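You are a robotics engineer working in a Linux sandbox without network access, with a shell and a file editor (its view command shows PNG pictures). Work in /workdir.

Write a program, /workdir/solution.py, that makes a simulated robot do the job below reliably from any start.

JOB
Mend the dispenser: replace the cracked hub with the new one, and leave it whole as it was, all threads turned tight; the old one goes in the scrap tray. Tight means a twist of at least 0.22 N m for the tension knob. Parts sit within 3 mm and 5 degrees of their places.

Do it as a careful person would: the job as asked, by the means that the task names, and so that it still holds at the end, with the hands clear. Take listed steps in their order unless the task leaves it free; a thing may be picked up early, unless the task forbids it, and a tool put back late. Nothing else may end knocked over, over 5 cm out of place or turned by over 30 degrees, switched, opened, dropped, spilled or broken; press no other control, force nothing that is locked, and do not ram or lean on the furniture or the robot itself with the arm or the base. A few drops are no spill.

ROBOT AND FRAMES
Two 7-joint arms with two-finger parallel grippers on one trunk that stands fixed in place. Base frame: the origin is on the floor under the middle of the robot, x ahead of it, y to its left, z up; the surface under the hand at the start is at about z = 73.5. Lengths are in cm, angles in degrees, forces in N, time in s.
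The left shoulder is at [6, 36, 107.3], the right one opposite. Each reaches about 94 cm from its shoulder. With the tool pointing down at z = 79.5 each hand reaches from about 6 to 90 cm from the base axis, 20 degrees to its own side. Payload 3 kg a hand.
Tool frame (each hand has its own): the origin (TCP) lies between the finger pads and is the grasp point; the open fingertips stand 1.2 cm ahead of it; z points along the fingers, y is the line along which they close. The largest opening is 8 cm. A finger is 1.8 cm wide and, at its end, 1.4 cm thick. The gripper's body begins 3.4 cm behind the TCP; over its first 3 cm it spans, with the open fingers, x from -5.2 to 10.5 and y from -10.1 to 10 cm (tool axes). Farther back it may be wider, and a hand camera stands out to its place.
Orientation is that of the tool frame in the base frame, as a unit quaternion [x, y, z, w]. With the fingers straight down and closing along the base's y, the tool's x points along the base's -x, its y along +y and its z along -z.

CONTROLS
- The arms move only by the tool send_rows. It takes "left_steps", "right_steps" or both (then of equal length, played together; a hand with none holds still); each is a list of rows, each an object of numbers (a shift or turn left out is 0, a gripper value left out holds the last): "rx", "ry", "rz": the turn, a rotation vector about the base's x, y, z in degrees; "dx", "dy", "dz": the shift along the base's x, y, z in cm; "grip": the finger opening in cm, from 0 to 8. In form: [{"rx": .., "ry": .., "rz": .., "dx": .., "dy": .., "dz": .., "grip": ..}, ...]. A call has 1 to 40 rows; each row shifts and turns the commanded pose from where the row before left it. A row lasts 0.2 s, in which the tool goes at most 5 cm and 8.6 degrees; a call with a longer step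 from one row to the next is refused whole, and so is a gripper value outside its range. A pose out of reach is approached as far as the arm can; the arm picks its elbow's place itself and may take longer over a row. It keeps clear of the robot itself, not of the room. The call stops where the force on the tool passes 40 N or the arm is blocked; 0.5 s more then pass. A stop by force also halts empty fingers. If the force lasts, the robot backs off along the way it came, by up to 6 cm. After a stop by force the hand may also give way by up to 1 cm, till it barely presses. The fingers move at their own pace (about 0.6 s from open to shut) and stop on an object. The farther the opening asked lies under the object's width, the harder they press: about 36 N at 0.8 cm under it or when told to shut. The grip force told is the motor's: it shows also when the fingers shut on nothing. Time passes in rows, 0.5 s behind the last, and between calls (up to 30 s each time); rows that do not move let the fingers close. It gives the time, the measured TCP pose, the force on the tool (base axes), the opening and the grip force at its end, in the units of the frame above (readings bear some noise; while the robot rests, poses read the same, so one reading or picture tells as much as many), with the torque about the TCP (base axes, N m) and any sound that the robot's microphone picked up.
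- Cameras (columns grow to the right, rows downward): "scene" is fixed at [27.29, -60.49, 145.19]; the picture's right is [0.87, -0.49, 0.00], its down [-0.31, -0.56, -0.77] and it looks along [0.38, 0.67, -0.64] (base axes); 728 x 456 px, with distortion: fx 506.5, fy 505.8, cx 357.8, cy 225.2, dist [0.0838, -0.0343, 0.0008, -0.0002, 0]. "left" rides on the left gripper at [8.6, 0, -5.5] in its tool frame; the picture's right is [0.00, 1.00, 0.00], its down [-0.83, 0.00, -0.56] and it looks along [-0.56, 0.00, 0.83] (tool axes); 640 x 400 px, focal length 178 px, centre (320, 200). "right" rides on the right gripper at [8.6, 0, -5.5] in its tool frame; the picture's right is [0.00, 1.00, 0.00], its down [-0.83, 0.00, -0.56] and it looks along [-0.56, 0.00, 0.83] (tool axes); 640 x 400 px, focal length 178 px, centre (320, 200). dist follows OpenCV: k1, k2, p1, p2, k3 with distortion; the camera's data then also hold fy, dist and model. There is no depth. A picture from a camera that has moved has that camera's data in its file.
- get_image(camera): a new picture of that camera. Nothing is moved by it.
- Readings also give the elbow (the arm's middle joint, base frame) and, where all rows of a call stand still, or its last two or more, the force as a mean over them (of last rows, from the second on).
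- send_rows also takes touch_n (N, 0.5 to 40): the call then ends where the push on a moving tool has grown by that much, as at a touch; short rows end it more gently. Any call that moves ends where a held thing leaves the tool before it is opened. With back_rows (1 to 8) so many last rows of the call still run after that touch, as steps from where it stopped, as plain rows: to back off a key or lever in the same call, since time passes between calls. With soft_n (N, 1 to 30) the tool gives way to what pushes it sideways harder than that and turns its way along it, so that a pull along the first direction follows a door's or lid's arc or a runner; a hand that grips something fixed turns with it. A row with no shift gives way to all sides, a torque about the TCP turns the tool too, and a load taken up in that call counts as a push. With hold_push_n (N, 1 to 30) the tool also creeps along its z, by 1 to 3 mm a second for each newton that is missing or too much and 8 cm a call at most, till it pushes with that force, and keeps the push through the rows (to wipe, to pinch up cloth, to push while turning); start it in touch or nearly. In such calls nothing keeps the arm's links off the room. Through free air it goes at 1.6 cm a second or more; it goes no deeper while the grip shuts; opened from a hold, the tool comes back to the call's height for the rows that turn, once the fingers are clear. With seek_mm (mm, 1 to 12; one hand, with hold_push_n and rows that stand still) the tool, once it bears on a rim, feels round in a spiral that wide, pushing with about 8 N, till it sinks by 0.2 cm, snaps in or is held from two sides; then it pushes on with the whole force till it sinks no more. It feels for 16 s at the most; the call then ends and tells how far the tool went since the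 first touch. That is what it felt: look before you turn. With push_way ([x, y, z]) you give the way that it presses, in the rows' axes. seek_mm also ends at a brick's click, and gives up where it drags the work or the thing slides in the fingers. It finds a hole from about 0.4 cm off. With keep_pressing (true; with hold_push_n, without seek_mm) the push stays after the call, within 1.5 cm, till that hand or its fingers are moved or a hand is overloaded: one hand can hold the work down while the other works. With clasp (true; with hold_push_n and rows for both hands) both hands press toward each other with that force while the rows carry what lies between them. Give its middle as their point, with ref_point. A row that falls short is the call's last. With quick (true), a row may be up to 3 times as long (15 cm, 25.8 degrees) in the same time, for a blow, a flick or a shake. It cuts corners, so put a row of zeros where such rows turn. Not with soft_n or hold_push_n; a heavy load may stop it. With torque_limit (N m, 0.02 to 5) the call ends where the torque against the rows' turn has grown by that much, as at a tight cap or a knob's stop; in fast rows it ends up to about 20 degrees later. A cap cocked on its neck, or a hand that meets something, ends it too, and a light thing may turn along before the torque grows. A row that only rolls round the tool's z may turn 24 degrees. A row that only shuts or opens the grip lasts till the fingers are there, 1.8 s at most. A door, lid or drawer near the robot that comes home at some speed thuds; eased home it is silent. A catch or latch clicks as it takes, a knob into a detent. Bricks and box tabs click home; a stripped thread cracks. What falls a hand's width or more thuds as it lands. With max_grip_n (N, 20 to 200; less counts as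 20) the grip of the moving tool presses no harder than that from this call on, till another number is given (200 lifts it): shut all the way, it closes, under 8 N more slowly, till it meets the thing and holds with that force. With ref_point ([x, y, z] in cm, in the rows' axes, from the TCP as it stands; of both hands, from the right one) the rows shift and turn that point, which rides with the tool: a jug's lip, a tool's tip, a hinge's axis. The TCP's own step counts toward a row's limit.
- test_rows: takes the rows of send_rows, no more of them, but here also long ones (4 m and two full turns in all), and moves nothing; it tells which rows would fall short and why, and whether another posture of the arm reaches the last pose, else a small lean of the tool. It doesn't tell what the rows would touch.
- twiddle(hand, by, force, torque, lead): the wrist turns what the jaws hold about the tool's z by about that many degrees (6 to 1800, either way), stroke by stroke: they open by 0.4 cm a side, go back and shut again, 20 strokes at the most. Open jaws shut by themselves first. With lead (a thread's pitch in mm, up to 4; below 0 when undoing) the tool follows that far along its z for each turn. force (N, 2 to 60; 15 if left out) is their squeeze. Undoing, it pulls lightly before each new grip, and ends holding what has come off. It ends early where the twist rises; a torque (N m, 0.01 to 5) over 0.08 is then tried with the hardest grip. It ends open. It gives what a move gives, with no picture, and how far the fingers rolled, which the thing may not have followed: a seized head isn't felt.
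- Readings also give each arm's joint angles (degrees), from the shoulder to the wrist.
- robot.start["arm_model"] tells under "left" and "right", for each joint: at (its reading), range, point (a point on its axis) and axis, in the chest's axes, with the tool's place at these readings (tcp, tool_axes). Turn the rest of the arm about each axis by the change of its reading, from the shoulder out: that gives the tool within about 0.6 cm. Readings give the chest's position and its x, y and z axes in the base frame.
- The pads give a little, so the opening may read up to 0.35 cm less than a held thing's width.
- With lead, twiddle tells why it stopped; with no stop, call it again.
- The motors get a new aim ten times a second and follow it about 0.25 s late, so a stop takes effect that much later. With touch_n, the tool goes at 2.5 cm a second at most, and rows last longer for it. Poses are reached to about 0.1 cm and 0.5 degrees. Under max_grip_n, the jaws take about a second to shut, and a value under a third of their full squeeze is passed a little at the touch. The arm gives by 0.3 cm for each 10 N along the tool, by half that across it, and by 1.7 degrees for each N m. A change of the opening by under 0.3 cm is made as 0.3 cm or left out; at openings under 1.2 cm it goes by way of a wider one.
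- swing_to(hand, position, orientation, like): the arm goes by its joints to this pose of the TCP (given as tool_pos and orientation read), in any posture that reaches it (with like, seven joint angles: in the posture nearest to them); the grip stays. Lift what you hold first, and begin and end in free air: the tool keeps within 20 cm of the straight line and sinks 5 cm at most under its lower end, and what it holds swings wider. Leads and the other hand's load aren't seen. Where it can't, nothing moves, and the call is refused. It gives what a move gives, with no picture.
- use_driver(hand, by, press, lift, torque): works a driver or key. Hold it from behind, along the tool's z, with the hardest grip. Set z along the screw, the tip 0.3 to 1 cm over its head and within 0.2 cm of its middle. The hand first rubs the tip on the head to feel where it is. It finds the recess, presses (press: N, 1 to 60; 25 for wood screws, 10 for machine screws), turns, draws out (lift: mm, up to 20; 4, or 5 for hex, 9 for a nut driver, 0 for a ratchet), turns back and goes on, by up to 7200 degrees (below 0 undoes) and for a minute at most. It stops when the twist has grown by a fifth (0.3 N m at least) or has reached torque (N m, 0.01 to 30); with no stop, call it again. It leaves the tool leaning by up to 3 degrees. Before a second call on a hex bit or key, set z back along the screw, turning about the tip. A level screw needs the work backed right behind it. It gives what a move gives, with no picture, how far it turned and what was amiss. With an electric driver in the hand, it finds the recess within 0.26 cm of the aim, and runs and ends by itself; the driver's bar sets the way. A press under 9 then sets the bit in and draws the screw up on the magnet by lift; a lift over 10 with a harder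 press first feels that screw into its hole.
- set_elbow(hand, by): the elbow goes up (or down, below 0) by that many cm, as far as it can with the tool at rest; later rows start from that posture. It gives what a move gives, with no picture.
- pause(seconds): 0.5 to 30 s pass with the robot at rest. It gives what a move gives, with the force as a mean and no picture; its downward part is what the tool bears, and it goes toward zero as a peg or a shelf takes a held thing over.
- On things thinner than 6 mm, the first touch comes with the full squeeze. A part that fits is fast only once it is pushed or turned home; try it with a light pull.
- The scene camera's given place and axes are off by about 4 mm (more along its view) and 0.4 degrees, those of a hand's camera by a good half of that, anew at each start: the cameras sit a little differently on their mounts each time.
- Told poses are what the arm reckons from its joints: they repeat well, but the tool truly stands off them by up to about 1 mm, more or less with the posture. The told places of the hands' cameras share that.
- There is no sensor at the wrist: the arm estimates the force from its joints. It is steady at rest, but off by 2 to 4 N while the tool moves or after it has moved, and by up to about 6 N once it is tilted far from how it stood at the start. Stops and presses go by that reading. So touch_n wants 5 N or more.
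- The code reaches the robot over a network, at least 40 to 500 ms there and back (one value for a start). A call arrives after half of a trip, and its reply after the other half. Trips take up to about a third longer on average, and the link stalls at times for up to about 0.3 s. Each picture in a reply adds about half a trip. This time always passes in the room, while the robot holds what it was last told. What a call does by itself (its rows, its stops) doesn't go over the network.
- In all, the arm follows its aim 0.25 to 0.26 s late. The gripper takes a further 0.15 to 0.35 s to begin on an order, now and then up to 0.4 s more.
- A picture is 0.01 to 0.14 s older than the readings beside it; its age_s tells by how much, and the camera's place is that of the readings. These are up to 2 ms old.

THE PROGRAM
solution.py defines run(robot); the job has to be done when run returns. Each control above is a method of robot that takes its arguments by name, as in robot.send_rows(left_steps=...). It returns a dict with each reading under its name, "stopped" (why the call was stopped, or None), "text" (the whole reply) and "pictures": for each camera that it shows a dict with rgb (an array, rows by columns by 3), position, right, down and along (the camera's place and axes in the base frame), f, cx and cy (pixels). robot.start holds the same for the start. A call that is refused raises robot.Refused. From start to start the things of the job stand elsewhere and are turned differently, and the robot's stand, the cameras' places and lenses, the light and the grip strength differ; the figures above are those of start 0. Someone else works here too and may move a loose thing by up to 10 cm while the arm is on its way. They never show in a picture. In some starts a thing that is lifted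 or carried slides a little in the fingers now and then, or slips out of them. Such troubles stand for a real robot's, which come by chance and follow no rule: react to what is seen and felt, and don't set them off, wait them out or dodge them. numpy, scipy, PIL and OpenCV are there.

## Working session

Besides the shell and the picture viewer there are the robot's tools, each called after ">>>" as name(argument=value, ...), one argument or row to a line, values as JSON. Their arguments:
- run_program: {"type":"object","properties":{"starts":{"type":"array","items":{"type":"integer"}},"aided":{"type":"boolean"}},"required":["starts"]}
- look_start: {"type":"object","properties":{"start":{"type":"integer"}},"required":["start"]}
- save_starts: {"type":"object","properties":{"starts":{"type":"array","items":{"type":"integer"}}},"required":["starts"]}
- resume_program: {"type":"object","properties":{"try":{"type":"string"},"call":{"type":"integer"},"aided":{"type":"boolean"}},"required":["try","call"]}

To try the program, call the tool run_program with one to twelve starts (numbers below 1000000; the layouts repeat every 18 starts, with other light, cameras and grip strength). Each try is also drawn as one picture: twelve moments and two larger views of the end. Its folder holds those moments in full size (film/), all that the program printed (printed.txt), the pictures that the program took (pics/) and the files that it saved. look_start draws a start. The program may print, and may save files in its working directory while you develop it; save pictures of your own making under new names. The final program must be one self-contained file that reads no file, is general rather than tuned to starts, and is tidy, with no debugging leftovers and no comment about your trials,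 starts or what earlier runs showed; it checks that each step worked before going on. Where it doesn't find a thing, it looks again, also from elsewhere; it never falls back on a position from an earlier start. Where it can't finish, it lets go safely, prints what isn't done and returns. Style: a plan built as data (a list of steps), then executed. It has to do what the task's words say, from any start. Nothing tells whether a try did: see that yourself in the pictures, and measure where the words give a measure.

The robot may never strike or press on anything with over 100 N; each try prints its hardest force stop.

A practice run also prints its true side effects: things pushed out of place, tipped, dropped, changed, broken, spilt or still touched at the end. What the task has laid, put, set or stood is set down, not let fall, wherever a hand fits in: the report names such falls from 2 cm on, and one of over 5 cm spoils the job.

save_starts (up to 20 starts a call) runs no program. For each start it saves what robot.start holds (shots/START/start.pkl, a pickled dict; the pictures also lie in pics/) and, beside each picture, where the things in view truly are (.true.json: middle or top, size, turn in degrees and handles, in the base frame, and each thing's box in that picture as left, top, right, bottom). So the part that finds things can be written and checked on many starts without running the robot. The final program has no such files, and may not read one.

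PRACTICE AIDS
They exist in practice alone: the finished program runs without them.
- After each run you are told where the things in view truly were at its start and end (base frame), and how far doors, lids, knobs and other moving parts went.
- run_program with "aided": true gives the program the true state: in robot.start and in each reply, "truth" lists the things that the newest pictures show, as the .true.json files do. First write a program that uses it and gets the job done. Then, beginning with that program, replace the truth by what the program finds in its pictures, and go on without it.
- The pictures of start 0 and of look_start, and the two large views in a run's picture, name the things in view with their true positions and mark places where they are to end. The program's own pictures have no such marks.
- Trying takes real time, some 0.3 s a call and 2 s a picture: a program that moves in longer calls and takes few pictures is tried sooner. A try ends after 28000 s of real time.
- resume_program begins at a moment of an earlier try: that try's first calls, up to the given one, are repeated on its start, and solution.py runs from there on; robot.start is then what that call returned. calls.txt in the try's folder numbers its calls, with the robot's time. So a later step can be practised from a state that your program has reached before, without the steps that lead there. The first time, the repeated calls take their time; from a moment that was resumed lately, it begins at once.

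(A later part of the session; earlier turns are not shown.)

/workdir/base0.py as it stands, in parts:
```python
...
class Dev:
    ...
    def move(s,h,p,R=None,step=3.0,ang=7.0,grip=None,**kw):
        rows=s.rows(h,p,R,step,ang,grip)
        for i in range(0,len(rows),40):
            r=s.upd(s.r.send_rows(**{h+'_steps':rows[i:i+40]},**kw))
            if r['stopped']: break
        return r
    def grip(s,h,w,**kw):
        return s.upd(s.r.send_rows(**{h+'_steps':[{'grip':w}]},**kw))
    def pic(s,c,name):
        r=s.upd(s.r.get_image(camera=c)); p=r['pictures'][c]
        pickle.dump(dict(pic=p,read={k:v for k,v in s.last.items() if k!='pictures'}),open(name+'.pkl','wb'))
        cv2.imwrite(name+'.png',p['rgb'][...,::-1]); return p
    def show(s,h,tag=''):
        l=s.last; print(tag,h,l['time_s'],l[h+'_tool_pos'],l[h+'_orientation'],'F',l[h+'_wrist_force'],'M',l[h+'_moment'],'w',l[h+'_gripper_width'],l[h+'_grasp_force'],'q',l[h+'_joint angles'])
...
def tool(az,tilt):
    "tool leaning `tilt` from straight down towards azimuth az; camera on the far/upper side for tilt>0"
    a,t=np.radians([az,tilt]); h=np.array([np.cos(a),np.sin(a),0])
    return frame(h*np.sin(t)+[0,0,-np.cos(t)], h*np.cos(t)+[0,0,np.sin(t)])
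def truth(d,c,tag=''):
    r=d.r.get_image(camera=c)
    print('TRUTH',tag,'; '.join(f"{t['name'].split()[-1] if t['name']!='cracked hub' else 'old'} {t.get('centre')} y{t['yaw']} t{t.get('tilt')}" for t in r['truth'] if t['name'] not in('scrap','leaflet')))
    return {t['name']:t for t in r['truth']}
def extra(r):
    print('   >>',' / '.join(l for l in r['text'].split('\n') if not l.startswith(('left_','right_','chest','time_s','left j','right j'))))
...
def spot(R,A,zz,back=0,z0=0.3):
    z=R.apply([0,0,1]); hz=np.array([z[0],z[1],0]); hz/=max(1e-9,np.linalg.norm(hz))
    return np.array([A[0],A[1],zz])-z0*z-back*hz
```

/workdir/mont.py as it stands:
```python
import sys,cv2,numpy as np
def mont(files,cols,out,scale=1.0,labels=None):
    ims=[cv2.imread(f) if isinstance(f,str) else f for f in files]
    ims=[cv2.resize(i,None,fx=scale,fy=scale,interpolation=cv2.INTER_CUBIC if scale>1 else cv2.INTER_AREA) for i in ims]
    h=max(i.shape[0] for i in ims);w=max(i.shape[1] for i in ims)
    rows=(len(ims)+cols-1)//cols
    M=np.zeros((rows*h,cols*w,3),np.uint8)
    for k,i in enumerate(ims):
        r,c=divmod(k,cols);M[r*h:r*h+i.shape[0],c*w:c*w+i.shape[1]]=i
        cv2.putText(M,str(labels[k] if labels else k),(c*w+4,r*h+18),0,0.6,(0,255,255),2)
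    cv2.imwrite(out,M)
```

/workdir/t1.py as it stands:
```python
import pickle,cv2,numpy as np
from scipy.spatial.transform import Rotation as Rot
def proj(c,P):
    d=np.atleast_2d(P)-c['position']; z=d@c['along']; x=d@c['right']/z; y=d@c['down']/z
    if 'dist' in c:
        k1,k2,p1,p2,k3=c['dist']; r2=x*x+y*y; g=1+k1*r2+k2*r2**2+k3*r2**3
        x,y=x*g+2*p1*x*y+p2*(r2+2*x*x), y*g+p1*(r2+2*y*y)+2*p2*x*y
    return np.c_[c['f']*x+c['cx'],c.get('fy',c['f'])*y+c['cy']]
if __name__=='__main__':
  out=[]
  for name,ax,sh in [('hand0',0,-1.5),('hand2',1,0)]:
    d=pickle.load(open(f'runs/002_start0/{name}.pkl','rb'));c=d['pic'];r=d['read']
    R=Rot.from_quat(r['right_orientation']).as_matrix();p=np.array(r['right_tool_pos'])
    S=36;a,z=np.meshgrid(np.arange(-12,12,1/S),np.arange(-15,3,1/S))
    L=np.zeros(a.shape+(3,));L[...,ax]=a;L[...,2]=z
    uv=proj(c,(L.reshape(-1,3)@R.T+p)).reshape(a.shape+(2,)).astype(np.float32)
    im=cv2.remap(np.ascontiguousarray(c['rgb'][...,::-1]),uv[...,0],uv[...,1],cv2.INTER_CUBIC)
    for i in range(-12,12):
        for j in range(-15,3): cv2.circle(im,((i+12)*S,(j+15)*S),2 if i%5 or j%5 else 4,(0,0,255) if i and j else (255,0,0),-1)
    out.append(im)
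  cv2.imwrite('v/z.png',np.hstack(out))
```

>>> resume_program(
  try="005_start0",
  call=86,
  aided=true,
)

```text
start 0: the program ran to its end; ended at 369 s after 50 calls; force stops 0; side effects: fd hub old is still touched; picture: runs/006_start0/film.png
truly, at the start (base frame, cm): dispenser foot middle [68.9, 11.0, 83.3], turned -103.0 degrees; hub middle [59.4, -11.6, 75.0], turned 144.0 degrees; green film roll middle [68.9, 11.0, 80.0], turned -103.0 degrees; black roll plug middle [68.9, 11.0, 83.3], turned -103.0 degrees; dispenser grip middle [68.9, 11.0, 88.5], turned -103.0 degrees; tension knob middle [68.9, 11.0, 93.6], turned -103.0 degrees; cracked hub middle [68.9, 11.0, 76.7], turned -103.0 degrees; scrap top [61.0, -26.0, 73.9], turned -90.0 degrees; scrap tray middle [61.0, -26.0, 75.2], turned -90.0 degrees
truly, at the end (base frame, cm): dispenser foot middle [68.9, 11.0, 83.3], turned -103.0 degrees; hub middle [59.4, -11.6, 75.0], turned 144.0 degrees; green film roll middle [66.4, 32.5, 77.3], turned -102.0 degrees; black roll plug middle [66.4, 32.7, 80.6], turned -100.0 degrees; tension knob middle [50.0, 30.0, 74.8], turned -105.0 degrees; cracked hub middle [68.9, 10.7, 98.6], turned -104.0 degrees; scrap top [61.0, -26.0, 73.9], turned -90.0 degrees; leaflet middle [91.5, 9.1, 86.8], turned -86.0 degrees; scrap tray middle [61.0, -26.0, 75.2], turned -90.0 degrees
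RUTH  foot [68.9, 11.0, 83.3] y-103.0 t0; hub [59.4, -11.6, 75.0] y144.0 t0; roll [66.4, 32.5, 77.3] y-102.0 t0; plug [66.4, 32.7, 80.6] y-100.0 t0; grip [49.9, 15.0, 77.2] y-43.0 t0; knob [50.0, 30.0, 74.8] y-105.0 t0; old [69.0, 11.0, 91.6] y-103.0 t1; tray [61.0, -26.0, 75.2] y-90.0 t0
(0.3, 0) left 351.6 [68.9, 11.2, 96.46] [0.755, -0.328, 0.52, 0.226] F [-3.0, 0.3, 0.8] M [0.11, -0.03, 0.24] w 3.57 35.8 q [14.1, 20.8, 4.5, 117.5, 129.8, 34.8, 31.9]
   >> stopped in row 9 (left hand): the force on the tool changed by as much as was asked; the commanded pose now lies on the row's line, as far along as the tool got
 left 354.0 [68.87, 11.23, 95.55] [0.756, -0.328, 0.52, 0.226] F [-3.7, 0.5, 1.2] M [0.21, 0.03, 0.19] w 3.57 35.9 q [14.0, 21.7, 4.4, 117.4, 130.6, 35.4, 30.8]
TRUTH  foot [68.9, 11.0, 83.3] y-103.0 t0; hub [59.4, -11.6, 75.0] y144.0 t0; roll [66.4, 32.5, 77.3] y-102.0 t0; plug [66.4, 32.7, 80.6] y-100.0 t0; grip [49.9, 15.0, 77.2] y-43.0 t0; knob [50.0, 30.0, 74.8] y-105.0 t0; old [69.1, 11.0, 94.4] y-103.0 t3; tray [61.0, -26.0, 75.2] y-90.0 t0
(0, 0.15) left 357.1 [68.6, 11.33, 96.44] [0.756, -0.328, 0.52, 0.226] F [-2.6, 0.2, -0.3] M [0.08, -0.26, 0.11] w 3.57 36.0 q [13.8, 20.3, 4.7, 118.2, 130.0, 34.9, 31.6]
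   >> 
 left 362.5 [68.66, 11.29, 92.93] [0.755, -0.328, 0.521, 0.226] F [-0.3, -2.0, 2.1] M [0.06, 0.09, 0.11] w 3.57 35.9 q [13.7, 24.4, 4.3, 117.5, 132.9, 37.5, 27.4]
TRUTH  foot [68.9, 11.0, 83.3] y-103.0 t0; hub [59.4, -11.6, 75.0] y144.0 t0; roll [66.4, 32.5, 77.3] y-102.0 t0; plug [66.4, 32.7, 80.6] y-100.0 t0; grip [49.9, 15.0, 77.2] y-43.0 t0; knob [50.0, 30.0, 74.8] y-105.0 t0; old [68.9, 11.0, 91.7] y-104.0 t0; tray [61.0, -26.0, 75.2] y-90.0 t0
(0, -0.25) left 365.4 [68.7, 10.83, 96.42] [0.755, -0.328, 0.521, 0.226] F [-2.3, 0.3, 1.2] M [0.15, 0.09, 0.1] w 3.57 36.0 q [13.9, 20.7, 5.1, 117.6, 130.5, 34.5, 31.3]
   >> stopped in row 7 (left hand): the force on the tool changed by as much as was asked; the commanded pose now lies on the row's line, as far along as the tool got
 left 367.6 [68.68, 10.88, 95.78] [0.755, -0.329, 0.521, 0.226] F [-1.8, -0.2, 3.1] M [0.14, 0.22, 0.05] w 3.57 36.0 q [13.8, 21.5, 5.1, 117.5, 131.0, 35.0, 30.4]
TRUTH  foot [68.9, 11.0, 83.3] y-103.0 t0; hub [59.4, -11.6, 75.0] y144.0 t0; roll [66.4, 32.5, 77.3] y-102.0 t0; plug [66.4, 32.7, 80.6] y-100.0 t0; grip [49.9, 15.0, 77.2] y-43.0 t0; knob [50.0, 30.0, 74.8] y-105.0 t0; old [68.9, 10.6, 94.6] y-104.0 t0; tray [61.0, -26.0, 75.2] y-90.0 t0
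```

```bash
cd /workdir; D=$(ls -d runs/*|tail -1); sed 's/hub \[59.*old/old/; s/; tray.*//; s/the force on the tool changed.*/TOUCH/' $D/printed.txt | grep -v '>> $' | cut -c1-220; python3 -c "
from mont import *
D='$D/'
mont([cv2.imread(D+k+'.png')[140:330,210:430] for k in ['h1','h2','h3','h4']]+[cv2.resize(cv2.imread(D+k+'.png')[170:265,300:410],None,fx=2,fy=2,interpolation=2) for k in ['h2s','h2t']],3,'v/z.png',2)
"
```

```text
 left 296.0 [64.63, 15.62, 103.12] [0.754, -0.329, 0.521, 0.225] F [-1.0, -0.4, 1.0] M [0.21, 0.13, -0.01] w 8.01 0.0 q [12.8, 5.9, 2.7, 128.8, 122.2, 35.1, 39.7]
 left 298.3 [64.63, 15.61, 82.15] [0.756, -0.329, 0.518, 0.229] F [-2.5, -0.4, -0.7] M [0.05, -0.1, 0.25] w 8.01 0.1 q [13.5, 32.8, -1.0, 124.0, 136.6, 51.1, 17.7]
 left 300.7 [64.62, 15.62, 78.11] [0.757, -0.328, 0.519, 0.222] F [-4.8, -0.5, 1.6] M [0.23, -0.01, 0.31] w 8.01 0.2 q [13.4, 38.6, -1.0, 121.5, 139.0, 53.2, 14.2]
   >> stopped in row 16 (left hand): TOUCH
table touch left 304.6 [64.65, 15.61, 76.74] [0.758, -0.328, 0.518, 0.223] F [-3.7, 0.4, 3.8] M [0.33, 0.16, 0.33] w 8.01 0.1 q [13.2, 40.7, -1.0, 120.4, 139.3, 54.0, 13.5]
 left 308.9 [68.79, 11.3, 78.58] [0.753, -0.331, 0.521, 0.227] F [-4.1, 1.0, -1.3] M [-0.08, -0.13, 0.09] w 8.01 0.0 q [15.6, 43.1, 0.7, 111.0, 139.6, 47.8, 17.0]
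   >> stopped in row 9 (left hand): TOUCH
disc touch left 311.7 [68.79, 11.32, 77.96] [0.754, -0.331, 0.521, 0.226] F [-2.6, -0.5, 0.9] M [0.15, 0.11, 0.07] w 8.01 0.1 q [15.5, 44.0, 0.7, 110.5, 139.7, 48.1, 16.6]
 left 312.8 [68.65, 11.19, 77.9] [0.757, -0.328, 0.518, 0.226] F [-2.8, 1.2, -0.3] M [-0.13, -0.15, 0.05] w 8.01 0.0 q [15.6, 43.9, 0.9, 110.6, 140.1, 47.5, 16.9]
 left 314.4 [68.63, 11.17, 77.9] [0.757, -0.328, 0.518, 0.226] F [-3.4, 0.5, -0.7] M [-0.1, -0.13, 0.14] w 3.57 35.8 q [15.6, 43.9, 0.9, 110.6, 140.1, 47.5, 16.9]
 left 316.4 [68.67, 11.15, 80.92] [0.757, -0.329, 0.517, 0.227] F [-1.6, 0.2, -2.3] M [-0.1, -0.22, 0.08] w 3.57 36.4 q [15.5, 39.7, 1.3, 112.6, 139.0, 45.7, 18.6]
TRUTH  foot [68.9, 11.0, 83.3] y-103.0 t0; old [68.9, 10.9, 79.7] y-103.0 t0
 left 324.1 [68.69, 11.23, 97.89] [0.756, -0.329, 0.518, 0.227] F [-1.5, -0.9, -2.2] M [-0.04, -0.03, 0.16] w 3.57 35.8 q [14.8, 18.9, 4.0, 118.0, 128.3, 33.8, 34.2]
TRUTH  foot [68.9, 11.0, 83.3] y-103.0 t0; old [68.9, 11.0, 96.7] y-103.0 t0
(0, 0) left 326.4 [68.68, 11.17, 96.41] [0.755, -0.326, 0.522, 0.225] F [-2.0, -0.9, 2.6] M [0.26, 0.29, 0.15] w 3.57 35.8 q [14.9, 20.5, 3.7, 118.0, 130.8, 35.0, 31.4]
 left 331.9 [68.67, 11.2, 92.77] [0.756, -0.33, 0.519, 0.224] F [-0.2, -0.9, 1.1] M [0.24, 0.13, 0.08] w 3.57 36.2 q [14.8, 24.6, 3.3, 117.3, 132.8, 37.3, 27.7]
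TRUTH  foot [68.9, 11.0, 83.3] y-103.0 t0; old [68.9, 11.0, 91.6] y-103.0 t0
(0.1, 0) left 334.8 [68.72, 11.13, 96.47] [0.756, -0.33, 0.519, 0.223] F [-1.9, 0.8, 0.2] M [0.05, 0.06, 0.19] w 3.57 35.7 q [14.7, 20.5, 4.0, 117.7, 129.8, 34.5, 31.8]
 left 340.2 [68.73, 11.14, 92.89] [0.755, -0.328, 0.521, 0.226] F [-1.3, 0.7, 1.7] M [0.08, 0.07, 0.04] w 3.57 36.5 q [14.5, 24.6, 3.6, 117.3, 132.9, 37.6, 27.6]
TRUTH  foot [68.9, 11.0, 83.3] y-103.0 t0; old [68.9, 10.9, 91.7] y-103.0 t0
(0.2, 0) left 343.1 [68.74, 11.16, 96.39] [0.757, -0.328, 0.518, 0.226] F [-1.2, -1.4, 1.2] M [0.19, 0.18, 0.3] w 3.57 36.2 q [14.4, 20.7, 4.3, 117.6, 129.6, 34.6, 32.3]
 left 348.6 [68.76, 11.19, 92.81] [0.757, -0.328, 0.518, 0.226] F [-0.9, -0.7, 1.8] M [0.1, 0.13, 0.21] w 3.57 36.0 q [14.2, 24.7, 3.9, 117.1, 132.4, 37.0, 28.1]
TRUTH  foot [68.9, 11.0, 83.3] y-103.0 t0; old [69.0, 11.0, 91.6] y-103.0 t1
(0.3, 0) left 351.6 [68.9, 11.2, 96.46] [0.755, -0.328, 0.52, 0.226] F [-3.0, 0.3, 0.8] M [0.11, -0.03, 0.24] w 3.57 35.8 q [14.1, 20.8, 4.5, 117.5, 129.8, 34.8, 31.9]
   >> stopped in row 9 (left hand): TOUCH
 left 354.0 [68.87, 11.23, 95.55] [0.756, -0.328, 0.52, 0.226] F [-3.7, 0.5, 1.2] M [0.21, 0.03, 0.19] w 3.57 35.9 q [14.0, 21.7, 4.4, 117.4, 130.6, 35.4, 30.8]
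TRUTH  foot [68.9, 11.0, 83.3] y-103.0 t0; old [69.1, 11.0, 94.4] y-103.0 t3
(0, 0.15) left 357.1 [68.6, 11.33, 96.44] [0.756, -0.328, 0.52, 0.226] F [-2.6, 0.2, -0.3] M [0.08, -0.26, 0.11] w 3.57 36.0 q [13.8, 20.3, 4.7, 118.2, 130.0, 34.9, 31.6]
 left 362.5 [68.66, 11.29, 92.93] [0.755, -0.328, 0.521, 0.226] F [-0.3, -2.0, 2.1] M [0.06, 0.09, 0.11] w 3.57 35.9 q [13.7, 24.4, 4.3, 117.5, 132.9, 37.5, 27.4]
TRUTH  foot [68.9, 11.0, 83.3] y-103.0 t0; old [68.9, 11.0, 91.7] y-104.0 t0
(0, -0.25) left 365.4 [68.7, 10.83, 96.42] [0.755, -0.328, 0.521, 0.226] F [-2.3, 0.3, 1.2] M [0.15, 0.09, 0.1] w 3.57 36.0 q [13.9, 20.7, 5.1, 117.6, 130.5, 34.5, 31.3]
   >> stopped in row 7 (left hand): TOUCH
 left 367.6 [68.68, 10.88, 95.78] [0.755, -0.329, 0.521, 0.226] F [-1.8, -0.2, 3.1] M [0.14, 0.22, 0.05] w 3.57 36.0 q [13.8, 21.5, 5.1, 117.5, 131.0, 35.0, 30.4]
TRUTH  foot [68.9, 11.0, 83.3] y-103.0 t0; old [68.9, 10.6, 94.6] y-104.0 t0
```

View /workdir/v/z.png

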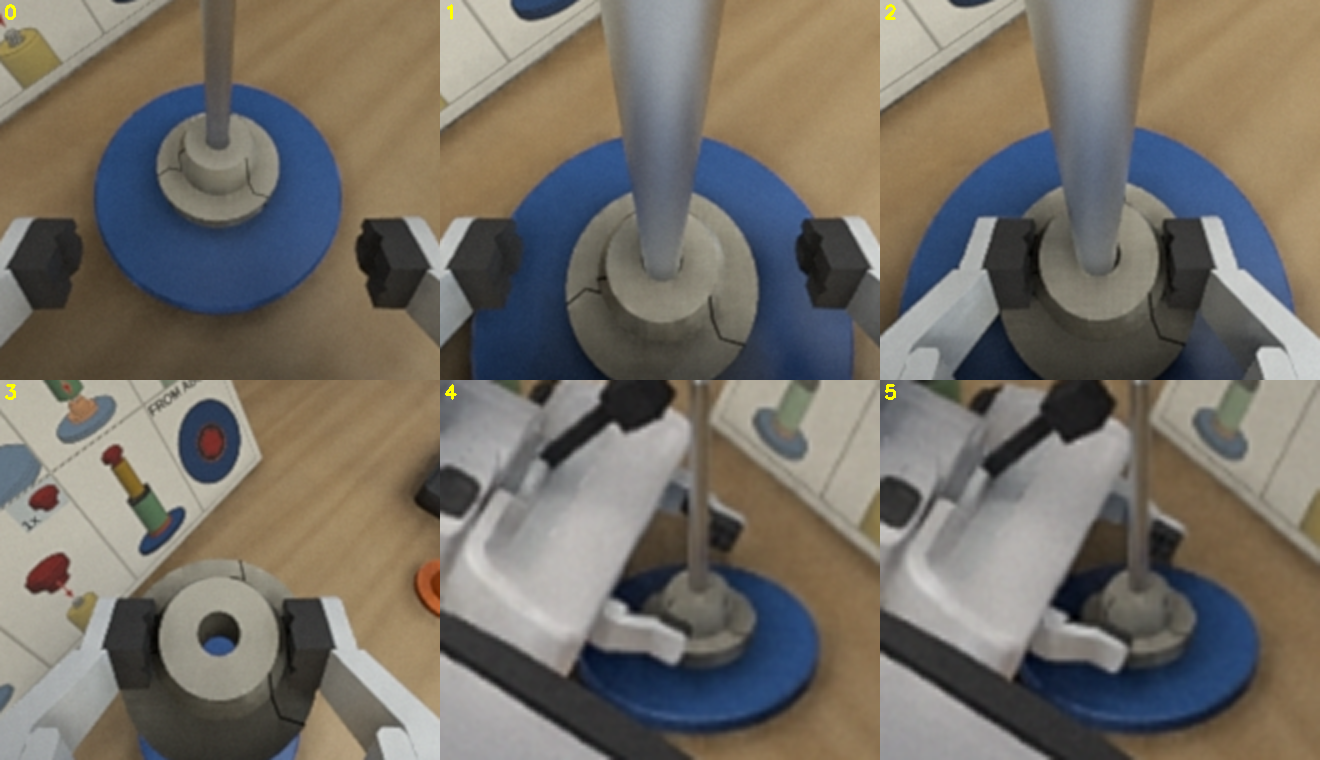

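```bash
mkdir -p /workdir/src; cd /workdir; cat > src/10_geom.py <<'E'
import cv2
import numpy as np
from scipy.spatial.transform import Rotation

UP = np.array([0.0, 0.0, 1.0])
TABLE = 73.5


# ---------------------------------------------------------------- geometry

def unit(v):
    v = np.asarray(v, float)
    return v / np.maximum(np.linalg.norm(v, axis=-1, keepdims=True), 1e-9)


def heading(degrees):
    return np.array([np.cos(np.radians(degrees)), np.sin(np.radians(degrees)), 0.0])


def bearing(v):
    return float(np.degrees(np.arctan2(v[1], v[0])))


def angle_between(a, b):
    return float(np.degrees(np.arccos(np.clip(unit(a) @ unit(b), -1, 1))))


def turn(vector):
    """Rotation matrix of a rotation vector in radians."""
    return Rotation.from_rotvec(vector).as_matrix()


def turn_between(a, b):
    """The shortest rotation that takes direction a to direction b."""
    return turn(unit(np.cross(a, b)) * np.radians(angle_between(a, b)))


def at_height(p, z):
    return np.array([p[0], p[1], z], float)


def tool_axes(azimuth, tilt):
    """Jaws level, camera on the azimuth's side, fingers leaning that way by tilt from straight down."""
    ahead, t = heading(azimuth), np.radians(tilt)
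    z = ahead * np.sin(t) - UP * np.cos(t)
    x = ahead * np.cos(t) + UP * np.sin(t)
    return np.column_stack([x, np.cross(z, x), z])


def between(start, end, step, degrees):
    """Evenly spaced poses from start (left out) to end; a pose is (position, axes)."""
    (p0, r0), (p1, r1) = start, end
    w = Rotation.from_matrix(r1 @ r0.T).as_rotvec()
    n = int(np.ceil(max(np.linalg.norm(p1 - p0) / step, np.degrees(np.linalg.norm(w)) / degrees, 1)))
    return [(p0 + (p1 - p0) * k / n, turn(w * k / n) @ r0) for k in range(1, n + 1)]


E
cat > src/20_arm.py <<'E'
# ---------------------------------------------------------------- model of an arm

def hand_spheres(opening):
    """Spheres (x, y, z, radius) in the tool frame that cover the hand, its camera and the flange."""
    s = [(0, y, -5.5, 2.2) for y in np.linspace(-8.3, 8.3, 9)]
    s += [(0, y, -8.8, 2.8) for y in np.linspace(-7.6, 7.6, 7)]
    s += [(x, y, -3.6, 0.2) for x in (-1.6, 1.6) for y in np.linspace(-9.6, 9.6, 9)]
    s += [(x, y, z, 0.1) for x in (-5.1, -3) for y in (-1.5, 0, 1.5) for z in (-4.6, -8)]
    s += [(9.3, 0, -6.7, 1.9), (6.3, 0, -7.9, 0.8), (4, 0, -8.9, 0.8)]
    s += [(0, 0, -14, 5.0), (-1.5, -6.5, -12.5, 2.4), (1.5, -6.5, -12.5, 2.4), (0, 6, -11.5, 1.5), (0, 9, -10.5, 1.8)]
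    for side in (-1, 1):
        s += [(0, side * (opening / 2 + 0.7), 0.25, 0.95), (0, side * (opening / 2 + 1.8), -2.2, 1.1)]
    return np.array(s, float)


class Arm:
    """Kinematics and rough shape of one arm; all methods work on stacks of postures (degrees)."""

    def __init__(self, model, chest, chest_axes):
        frame = np.array(chest_axes, float).T
        self.zero = np.array(model["at"], float)
        self.low, self.high = np.array(model["range"], float).T
        self.points = np.array(model["point"]) @ frame.T + chest
        self.axes = unit(np.array(model["axis"]) @ frame.T)
        self.tcp = frame @ model["tcp"] + chest
        self.tool = Rotation.from_matrix(frame @ np.array(model["tool_axes"]).T).as_matrix()
        self.shoulder = self.points[0]
        self.cross = np.array([np.cross(np.eye(3), a) for a in self.axes])
        self.links, self.spheres = self._cover()

    def _cover(self):
        shoulder, elbow, wrist = self.points[[1, 3, 4]]
        along = self.axes[4] * np.sign(self.axes[4] @ (wrist - elbow))
        side, down = self.axes[5], self.tool[:, 2]
        out = unit((self.tcp - wrist) - down * (down @ (self.tcp - wrist)))
        cover = [(2, shoulder + (self.points[2] - shoulder) * k, 7.5) for k in (0, 0.35, 0.7)]
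        cover += [(3, elbow + self.axes[3] * k, 7.0) for k in (-5, 5)]
        cover += [(4, wrist - along * a + side * b, r) for a, b, r in
                  ((31, 0, 6.5), (23, 0, 6.3), (17, 4.5, 5.5), (11, 8, 4.5), (5.5, 8.5, 4.5), (0, 7.5, 5.4), (0, 3.5, 5.4))]
        cover += [(5, wrist + out * a + down * b, r) for a, b, r in
                  ((0, 0, 5.6), (4.5, 0, 5.6), (8.8, 2, 5.0), (8.8, -3.8, 5.3))]
        return np.array([c[0] for c in cover]), np.array([[*c[1], c[2]] for c in cover])

    def chain(self, q):
        """Rotation and shift of every link against the posture that the model was given in."""
        angle = np.radians(np.atleast_2d(q) - self.zero)[..., None, None]
        each = np.eye(3) + np.sin(angle) * self.cross + (1 - np.cos(angle)) * (self.cross @ self.cross)
        offset = self.points - np.einsum("njab,jb->nja", each, self.points)
        rot, shift = each.copy(), offset.copy()
        for j in range(1, 7):
            shift[:, j] = shift[:, j - 1] + np.einsum("nab,nb->na", rot[:, j - 1], offset[:, j])
            rot[:, j] = rot[:, j - 1] @ each[:, j]
        return rot, shift

    def pose(self, q):
        rot, shift = self.chain(q)
        return rot[:, 6] @ self.tcp + shift[:, 6], rot[:, 6] @ self.tool

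    def body(self, q):
        """Spheres that cover the links, shaped (postures, spheres, 4)."""
        rot, shift = self.chain(q)
        centres = np.einsum("nsab,sb->nsa", rot[:, self.links], self.spheres[:, :3]) + shift[:, self.links]
        return np.concatenate([centres, np.broadcast_to(self.spheres[:, 3:], centres.shape[:2] + (1,))], 2)

    def slack(self, q):
        """Degrees left to the nearest end of a joint's range."""
        return np.minimum(q - self.low, self.high - q).min(-1)

    def solve(self, q, position, axes, rounds=4, relax=0.0):
        """Least joint motion from q to the poses, and what is left of the way (cm).

        With relax the elbow also drifts to where the joints are furthest from their ends.
        """
        q = np.array(np.atleast_2d(q), float)
        for k in range(rounds + 1):
            rot, shift = self.chain(q)
            tcp = rot[:, 6] @ self.tcp + shift[:, 6]
            twist = Rotation.from_matrix(axes @ (rot[:, 6] @ self.tool).transpose(0, 2, 1)).as_rotvec()
            miss = np.concatenate([position - tcp, 30 * twist], 1)
            if k == rounds:
                return q, np.linalg.norm(miss, axis=1)
            axis = np.einsum("njab,jb->nja", rot, self.axes)
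            point = np.einsum("njab,jb->nja", rot, self.points) + shift
            jac = np.concatenate([np.cross(axis, tcp[:, None] - point), 30 * axis], 2)
            inverse = jac @ np.linalg.inv(jac.transpose(0, 2, 1) @ jac + 0.5 * np.eye(6))
            step = np.einsum("nja,na->nj", inverse, miss)
            if relax and k < rounds - 3:
                off = (2 * q - self.low - self.high) / (self.high - self.low)
                pull = -relax * (off ** 3 + off * np.array([0.2, 0, 0.7, 0, 0, 0, 0]))
                step += pull - np.einsum("nja,na->nj", inverse, np.einsum("nja,nj->na", jac, pull))
            step /= np.maximum(1, np.abs(step).max(1, keepdims=True) / 0.4)
            q = np.clip(q + np.degrees(step), self.low, self.high)


E
cat > t2.py <<'E'
import pickle,time
exec(open('src/10_geom.py').read()+open('src/20_arm.py').read())
from t1 import proj
st=pickle.load(open('shots/0/start.pkl','rb'))
A={h:Arm(st['arm_model'][h],np.array(st['chest position']),st['chest axes']) for h in('left','right')}
a=A['left']
def test(q0,q1):
    q=np.array([q0],float);p,R=a.pose(q);p1,R1=a.pose(q1)
    for pp,RR in between((p[0],R[0]),(p1[0],R1[0]),2,5): q,e=a.solve(q,pp,RR,2)
    print(np.round(q[0]),q1,e.round(2),p1.round(2))
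test([12.8,5.9,2.7,128.8,122.2,35.1,39.7],[13.5,32.8,-1.0,124.0,136.6,51.1,17.7])
test([7.5,13.1,-1.5,120.5,91.8,57.1,50.6],[109.4,61.2,-86.2,129.5,153.0,28.3,85.4])
test([14.9,15.9,2.5,119.2,124.1,38.2,37.4],[-1.1,38.7,-8.0,121.7,116.2,66.2,21.2])
test([1.4,-2,-.1,119.5,.1,62.5,1.2],[14.6,24.1,8.4,90.1,-3.6,66.0,23.7])
test([29.1,27.2,-8.7,93.2,4.5,60.2,100.4],[14.3,24.4,-4.4,145.2,10.5,10.5,-0.2])
test([-33.3,35.4,24.5,99.9,63.4,83.9,49.1],[-21.9,56.7,24.4,94.5,66.2,69.1,36.8])
out=[]
for f,h in[('002_start0/hand0','right'),('002_start0/hand2','right'),('005_start0/r2s','left')]:
    d=pickle.load(open(f'runs/{f}.pkl','rb'));c=d['pic'];r=d['read'];q=r[h+'_joint angles']
    p,R=A[h].pose(q);H=hand_spheres(r[h+'_gripper_width']);H[:,:3]=H[:,:3]@R[0].T+p[0]
    S=np.r_[A[h].body(q)[0],H];im=np.ascontiguousarray(c['rgb'][...,::-1]);M=np.zeros(im.shape[:2],np.uint8)
    for s in S:
        z=(s[:3]-c['position'])@c['along']
        if z>10: cv2.circle(M,tuple(int(v) for v in proj(c,s[:3])[0]),int(s[3]*c['f']/z),255,-1)
    im[cv2.Canny(M,50,100)>0]=(0,0,255);out.append(im[:360,:520])
cv2.imwrite('v/z.png',np.hstack(out))
E
python3 t2.py
```

```text
[ 12.  33.   1. 124. 136.  51.  17.] [13.5, 32.8, -1.0, 124.0, 136.6, 51.1, 17.7] [0.] [[64.61 15.62 82.07]]
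[ 25.   5.  -3. 126. 164.  21. -13.] [109.4, 61.2, -86.2, 129.5, 153.0, 28.3, 85.4] [17.49] [[ 62.89  12.74 103.24]]
[ -1.  39.  -8. 122. 116.  66.  21.] [-1.1, 38.7, -8.0, 121.7, 116.2, 66.2, 21.2] [0.] [[65.86 32.2  79.4 ]]
[15. 24.  8. 90. -4. 66. 24.] [14.6, 24.1, 8.4, 90.1, -3.6, 66.0, 23.7] [0.] [[ 68.84  11.07 104.07]]
[  5.  24.   2. 145.  -3.  10.  10.] [14.3, 24.4, -4.4, 145.2, 10.5, 10.5, -0.2] [0.] [[49.95 29.93 75.75]]
[-22.  57.  25.  95.  66.  69.  37.] [-21.9, 56.7, 24.4, 94.5, 66.2, 69.1, 36.8] [0.] [[68.91 19.03 81.02]]
```

View /workdir/v/z.png

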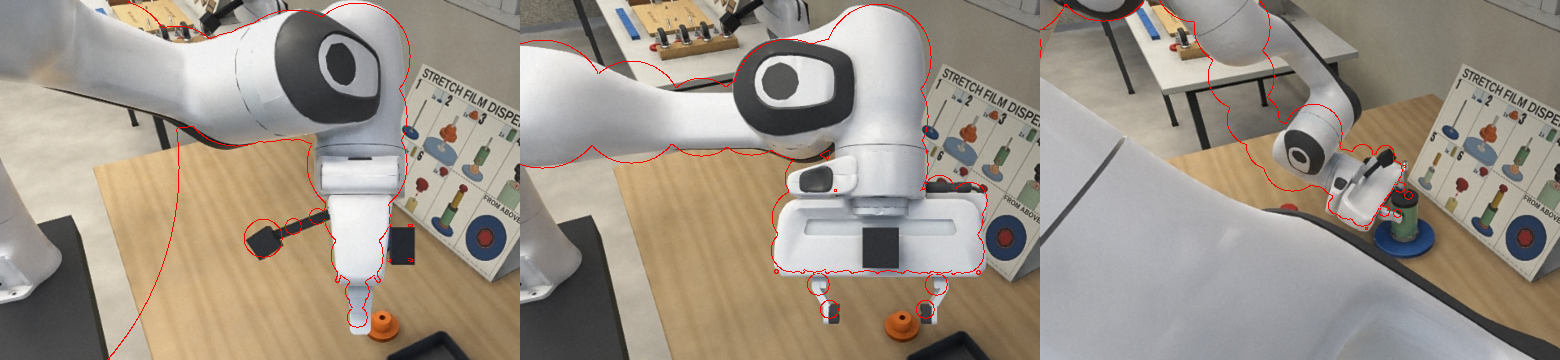

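```bash
cd /workdir; python3 - <<'E'
s=open('src/20_arm.py').read()
s=s.replace("side, down = self.axes[5], self.tool[:, 2]","side, down = -np.sign(shoulder[1]) * self.axes[5], self.tool[:, 2]")
s=s.replace("""    s += [(0, 0, -14, 5.0), (-1.5, -6.5, -12.5, 2.4), (1.5, -6.5, -12.5, 2.4), (0, 6, -11.5, 1.5), (0, 9, -10.5, 1.8)]
    for side in (-1, 1):
""","""    s += [(0, 0, -14, 5.0)]
    for side in (-1, 1):
        s += [(-1.5, 6 * side, -12.5, 2.4), (1.5, 6 * side, -12.5, 2.4), (0, 9 * side, -10.5, 1.8)]
""")
open('src/20_arm.py','w').write(s)
E
tail -3 runs/006_start0/calls.txt
cat base0.py - > solution.py <<'E'
def run(robot):
    d=Dev(robot); h='left'; A=[68.9,11]; T=[61,-26]; N=[59.4,-11.6]
    R=tool(-75,42)
    d.move(h,d.pose(h)[0]+up*4)
    extra(d.move(h,spot(R,T,100),R)); d.show(h)
    extra(d.move(h,spot(R,T,81),R)); d.show(h)
    extra(d.move(h,spot(R,T,75),R,step=0.3,touch_n=6)); d.show(h,'tray'); truth(d,h)
    extra(d.grip(h,7)); truth(d,h); d.move(h,d.pose(h)[0]+up*20); truth(d,h)
    R=tool(-88,67)
    extra(d.move(h,spot(R,N,95,5),R,grip=8)); d.show(h)
    extra(d.move(h,spot(R,N,79,0,0.45),R)); d.show(h)
    extra(d.move(h,spot(R,N,75.5,0,0.45),R,step=0.15,touch_n=6)); d.show(h,'table')
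    d.move(h,d.pose(h)[0]+up*0.15); d.show(h); d.pic(h,'n0')
    extra(d.grip(h,0)); d.show(h); d.pic(h,'n1')
    d.move(h,d.pose(h)[0]+up*22); d.show(h); d.pic(h,'n2'); truth(d,h)
    R=tool(-65,67)
    d.move(h,spot(R,A,99,0,0.45),R); d.move(h,spot(R,A,97,0,0.45),R); d.show(h); truth(d,h); d.pic(h,'n3')
    extra(d.move(h,spot(R,A,93,0,0.45),R,step=0.2,touch_n=7)); d.show(h); truth(d,h); d.pic(h,'n4')
    extra(d.move(h,spot(R,A,77,0,0.45),R,step=0.5,touch_n=8)); d.show(h); truth(d,h); d.pic(h,'n5')
    d.grip(h,8); truth(d,h)
    d.move(h,spot(R,A,79,0,0.45),R)
    extra(d.move(h,spot(R,A,79,-2.5,0.45),R,step=0.1,touch_n=6)); d.show(h,'camera'); print(spot(R,A,79,0,0.45)); truth(d,h)
    d.move(h,spot(R,A,80,4),R);d.move(h,spot(R,A,91,4),R); d.grip(h,0)
    extra(d.move(h,spot(R,A,91,-1),R,step=0.1,touch_n=15)); d.show(h,'push'); truth(d,h)
    d.move(h,spot(R,A,91,4),R); truth(d,h)
E
```

```text
134 367.6 s send_rows
135 367.7 s get_image
136 368.8 s send_rows
```

>>> resume_program(
  try="006_start0",
  call=136,
  aided=true,
)

```text
start 0: the program ran to its end; ended at 436 s after 42 calls; force stops 0; side effects: none; picture: runs/007_start0/film.png
truly, at the start (base frame, cm): dispenser foot middle [68.9, 11.0, 83.3], turned -103.0 degrees; hub middle [59.4, -11.6, 75.0], turned 144.0 degrees; green film roll middle [68.9, 11.0, 80.0], turned -103.0 degrees; black roll plug middle [68.9, 11.0, 83.3], turned -103.0 degrees; dispenser grip middle [68.9, 11.0, 88.5], turned -103.0 degrees; tension knob middle [68.9, 11.0, 93.6], turned -103.0 degrees; cracked hub middle [68.9, 11.0, 76.7], turned -103.0 degrees; scrap top [61.0, -26.0, 73.9], turned -90.0 degrees; scrap tray middle [61.0, -26.0, 75.2], turned -90.0 degrees
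truly, at the end (base frame, cm): dispenser foot middle [68.9, 11.0, 83.3], turned -103.0 degrees; hub middle [68.8, 10.9, 76.7], turned 166.0 degrees; green film roll middle [66.4, 32.5, 77.3], turned -102.0 degrees; tension knob middle [50.0, 30.0, 74.8], turned -105.0 degrees; cracked hub middle [60.9, -26.1, 75.4], turned -131.0 degrees; scrap top [61.0, -26.0, 73.9], turned -90.0 degrees; leaflet middle [91.5, 9.1, 86.8], turned -86.0 degrees; scrap tray middle [61.0, -26.0, 75.2], turned -90.0 degrees
2.1, 0.4] M [0.28, -0.16, 0.3] w 3.54 35.9 q [-3.2, 27.5, 18.9, 114.4, 101.5, 41.5, 39.5]
TRUTH  foot [68.9, 11.0, 83.3] y-103.0 t0; hub [68.9, 10.9, 91.6] y167.0 t0; roll [66.4, 32.5, 77.3] y-102.0 t0; plug [66.4, 32.7, 80.6] y-100.0 t0; knob [50.0, 30.0, 74.8] y-105.0 t0; old [60.9, -26.1, 75.4] y-131.0 t0; tray [61.0, -26.0, 75.2] y-90.0 t0
   >> stopped in row 32 (left hand): the force on the tool changed by as much as was asked; the commanded pose now lies on the row's line, as far along as the tool got
 left 413.3 [68.68, 11.33, 78.3] [0.702, -0.45, 0.464, 0.297] F [-1.7, -0.9, 2.9] M [0.3, 0.08, 0.13] w 3.54 35.7 q [-2.3, 47.2, 16.9, 105.8, 106.6, 43.5, 24.6]
TRUTH  foot [68.9, 11.0, 83.3] y-103.0 t0; hub [68.8, 10.9, 76.7] y167.0 t0; roll [66.4, 32.5, 77.3] y-102.0 t0; plug [66.4, 32.7, 80.6] y-100.0 t0; knob [50.0, 30.0, 74.8] y-105.0 t0; old [60.9, -26.1, 75.4] y-131.0 t0; tray [61.0, -26.0, 75.2] y-90.0 t0
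TRUTH  foot [68.9, 11.0, 83.3] y-103.0 t0; hub [68.8, 10.9, 76.7] y166.0 t0; roll [66.4, 32.5, 77.3] y-102.0 t0; plug [66.4, 32.7, 80.6] y-100.0 t0; knob [50.0, 30.0, 74.8] y-105.0 t0; old [60.9, -26.1, 75.4] y-131.0 t0; tray [61.0, -26.0, 75.2] y-90.0 t0
   >> stopped in row 10 (left hand): the force on the tool changed by as much as was asked; the commanded pose now lies on the row's line, as far along as the tool got
camera left 419.0 [69.1, 10.67, 79.17] [0.702, -0.45, 0.465, 0.298] F [-3.8, 0.7, 0.4] M [0.05, 0.05, 0.17] w 7.95 0.0 q [-1.9, 46.7, 17.3, 105.3, 106.5, 42.9, 25.6]
[68.72494003 11.37541732 79.17582901]
TRUTH  foot [68.9, 11.0, 83.3] y-103.0 t0; hub [68.8, 10.9, 76.7] y166.0 t0; roll [66.4, 32.5, 77.3] y-102.0 t0; plug [66.4, 32.7, 80.6] y-100.0 t0; knob [50.0, 30.0, 74.8] y-105.0 t0; old [60.9, -26.1, 75.4] y-131.0 t0; tray [61.0, -26.0, 75.2] y-90.0 t0
   >> 
push left 434.8 [69.09, 10.48, 91.07] [0.703, -0.447, 0.467, 0.296] F [-3.0, 4.7, 0.1] M [0.1, -0.08, -0.04] w 0.0 18.4 q [-3.0, 31.1, 19.6, 112.3, 102.8, 40.7, 37.0]
TRUTH  foot [69.5, 9.7, 84.1] y-103.0 t8; hub [69.1, 10.5, 77.5] y167.0 t8; roll [66.4, 32.5, 77.3] y-102.0 t0; plug [66.4, 32.7, 80.6] y-100.0 t0; knob [50.0, 30.0, 74.8] y-105.0 t0; old [60.9, -26.1, 75.4] y-131.0 t0; tray [61.0, -26.0, 75.2] y-90.0 t0
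TRUTH  foot [68.9, 11.0, 83.3] y-103.0 t0; hub [68.8, 10.9, 76.7] y166.0 t0; roll [66.4, 32.5, 77.3] y-102.0 t0; plug [66.4, 32.7, 80.6] y-100.0 t0; knob [50.0, 30.0, 74.8] y-105.0 t0; old [60.9, -26.1, 75.4] y-131.0 t0; tray [61.0, -26.0, 75.2] y-90.0 t0
```

```bash
cd /workdir; cat > pr.sh <<'E'
D=${1:-$(ls -d runs/*|tail -1)}; sed 's/; tray.*//; s/the force on the tool changed.*/TOUCH/; s/roll \[[^;]*; //; s/plug \[[^;]*; //;s/ M \[[^]]*\]//' $D/printed.txt | grep -v '>> $' | cut -c1-200
E
sh pr.sh; D=$(ls -d runs/*|tail -1); python3 -c "
from mont import *
D='$D/'
mont([cv2.imread(D+k+'.png')[160:330,220:420] for k in ['n0','n1','n2','n3','n4','n5']],3,'v/z.png',2)
"
```

```text
 left 373.2 [61.02, -25.92, 100.14] [0.741, -0.567, 0.287, 0.218] F [-2.0, -1.2, 0.0] w 3.57 35.9 q [48.5, 41.3, -1.0, 80.1, 44.5, 26.4, 118.2]
 left 375.2 [60.95, -25.78, 81.22] [0.74, -0.57, 0.282, 0.22] F [-2.9, -0.4, 2.4] w 3.57 36.1 q [43.1, 61.0, 9.1, 72.6, 51.8, 15.4, 102.9]
   >> stopped in row 14 (left hand): TOUCH
tray left 378.7 [60.91, -25.8, 77.76] [0.74, -0.568, 0.287, 0.218] F [-1.6, -0.5, 3.5] w 3.57 36.0 q [42.4, 65.8, 11.0, 69.3, 52.5, 13.1, 100.2]
TRUTH  foot [68.9, 11.0, 83.3] y-103.0 t0; hub [59.4, -11.6, 75.0] y144.0 t0; knob [50.0, 30.0, 74.8] y-105.0 t0; old [60.9, -25.6, 76.5] y-135.0 t27
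TRUTH  foot [68.9, 11.0, 83.3] y-103.0 t0; hub [59.4, -11.6, 75.0] y144.0 t0; knob [50.0, 30.0, 74.8] y-105.0 t0; old [60.9, -26.1, 75.4] y-131.0 t0
TRUTH  foot [68.9, 11.0, 83.3] y-103.0 t0; hub [59.4, -11.6, 75.0] y144.0 t0; knob [50.0, 30.0, 74.8] y-105.0 t0; old [60.9, -26.1, 75.4] y-131.0 t0
 left 385.1 [59.28, -6.3, 95.09] [0.6, -0.581, 0.398, 0.38] F [-4.5, -2.5, -0.2] w 7.98 0.1 q [6.2, 28.7, 26.3, 111.9, 89.5, 42.7, 44.9]
 left 387.0 [59.37, -11.11, 79.2] [0.6, -0.579, 0.395, 0.385] F [-2.2, -1.2, 1.6] w 7.98 0.1 q [13.5, 52.5, 23.6, 97.1, 94.7, 39.3, 32.1]
   >> stopped in row 20 (left hand): TOUCH
table left 391.7 [59.37, -11.11, 76.53] [0.601, -0.579, 0.395, 0.385] F [-3.1, -0.4, 3.9] w 7.98 0.1 q [14.0, 56.1, 23.2, 94.8, 94.9, 39.2, 30.4]
 left 392.5 [59.34, -11.2, 76.62] [0.601, -0.579, 0.395, 0.385] F [-1.6, -0.3, 2.2] w 7.98 0.1 q [14.0, 56.0, 23.3, 94.9, 95.0, 39.2, 30.4]
 left 394.4 [59.33, -11.2, 76.62] [0.601, -0.578, 0.399, 0.383] F [-1.2, -0.4, 1.3] w 3.54 35.7 q [13.8, 56.0, 23.5, 95.0, 95.7, 39.1, 29.5]
 left 396.8 [59.38, -11.18, 98.68] [0.6, -0.578, 0.398, 0.383] F [-0.1, -1.0, -0.4] w 3.54 35.8 q [10.8, 28.8, 26.8, 106.9, 88.3, 39.4, 51.4]
TRUTH  foot [68.9, 11.0, 83.3] y-103.0 t0; hub [59.3, -11.6, 97.1] y144.0 t0; knob [50.0, 30.0, 74.8] y-105.0 t0; old [60.9, -26.1, 75.4] y-131.0 t0
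 left 400.5 [68.68, 11.36, 97.18] [0.705, -0.447, 0.466, 0.295] F [-1.4, -2.1, -0.4] w 3.54 36.3 q [-3.4, 22.8, 19.1, 115.4, 99.1, 41.3, 44.6]
TRUTH  foot [68.9, 11.0, 83.3] y-103.0 t0; hub [68.9, 10.9, 95.5] y167.0 t0; knob [50.0, 30.0, 74.8] y-105.0 t0; old [60.9, -26.1, 75.4] y-131.0 t0
 left 405.8 [68.71, 11.34, 93.21] [0.705, -0.447, 0.465, 0.295] F [-3.3, -2.1, 0.4] w 3.54 35.9 q [-3.2, 27.5, 18.9, 114.4, 101.5, 41.5, 39.5]
TRUTH  foot [68.9, 11.0, 83.3] y-103.0 t0; hub [68.9, 10.9, 91.6] y167.0 t0; knob [50.0, 30.0, 74.8] y-105.0 t0; old [60.9, -26.1, 75.4] y-131.0 t0
   >> stopped in row 32 (left hand): TOUCH
 left 413.3 [68.68, 11.33, 78.3] [0.702, -0.45, 0.464, 0.297] F [-1.7, -0.9, 2.9] w 3.54 35.7 q [-2.3, 47.2, 16.9, 105.8, 106.6, 43.5, 24.6]
TRUTH  foot [68.9, 11.0, 83.3] y-103.0 t0; hub [68.8, 10.9, 76.7] y167.0 t0; knob [50.0, 30.0, 74.8] y-105.0 t0; old [60.9, -26.1, 75.4] y-131.0 t0
TRUTH  foot [68.9, 11.0, 83.3] y-103.0 t0; hub [68.8, 10.9, 76.7] y166.0 t0; knob [50.0, 30.0, 74.8] y-105.0 t0; old [60.9, -26.1, 75.4] y-131.0 t0
   >> stopped in row 10 (left hand): TOUCH
camera left 419.0 [69.1, 10.67, 79.17] [0.702, -0.45, 0.465, 0.298] F [-3.8, 0.7, 0.4] w 7.95 0.0 q [-1.9, 46.7, 17.3, 105.3, 106.5, 42.9, 25.6]
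[68.72494003 11.37541732 79.17582901]
TRUTH  foot [68.9, 11.0, 83.3] y-103.0 t0; hub [68.8, 10.9, 76.7] y166.0 t0; knob [50.0, 30.0, 74.8] y-105.0 t0; old [60.9, -26.1, 75.4] y-131.0 t0
push left 434.8 [69.09, 10.48, 91.07] [0.703, -0.447, 0.467, 0.296] F [-3.0, 4.7, 0.1] w 0.0 18.4 q [-3.0, 31.1, 19.6, 112.3, 102.8, 40.7, 37.0]
TRUTH  foot [69.5, 9.7, 84.1] y-103.0 t8; hub [69.1, 10.5, 77.5] y167.0 t8; knob [50.0, 30.0, 74.8] y-105.0 t0; old [60.9, -26.1, 75.4] y-131.0 t0
TRUTH  foot [68.9, 11.0, 83.3] y-103.0 t0; hub [68.8, 10.9, 76.7] y166.0 t0; knob [50.0, 30.0, 74.8] y-105.0 t0; old [60.9, -26.1, 75.4] y-131.0 t0
```

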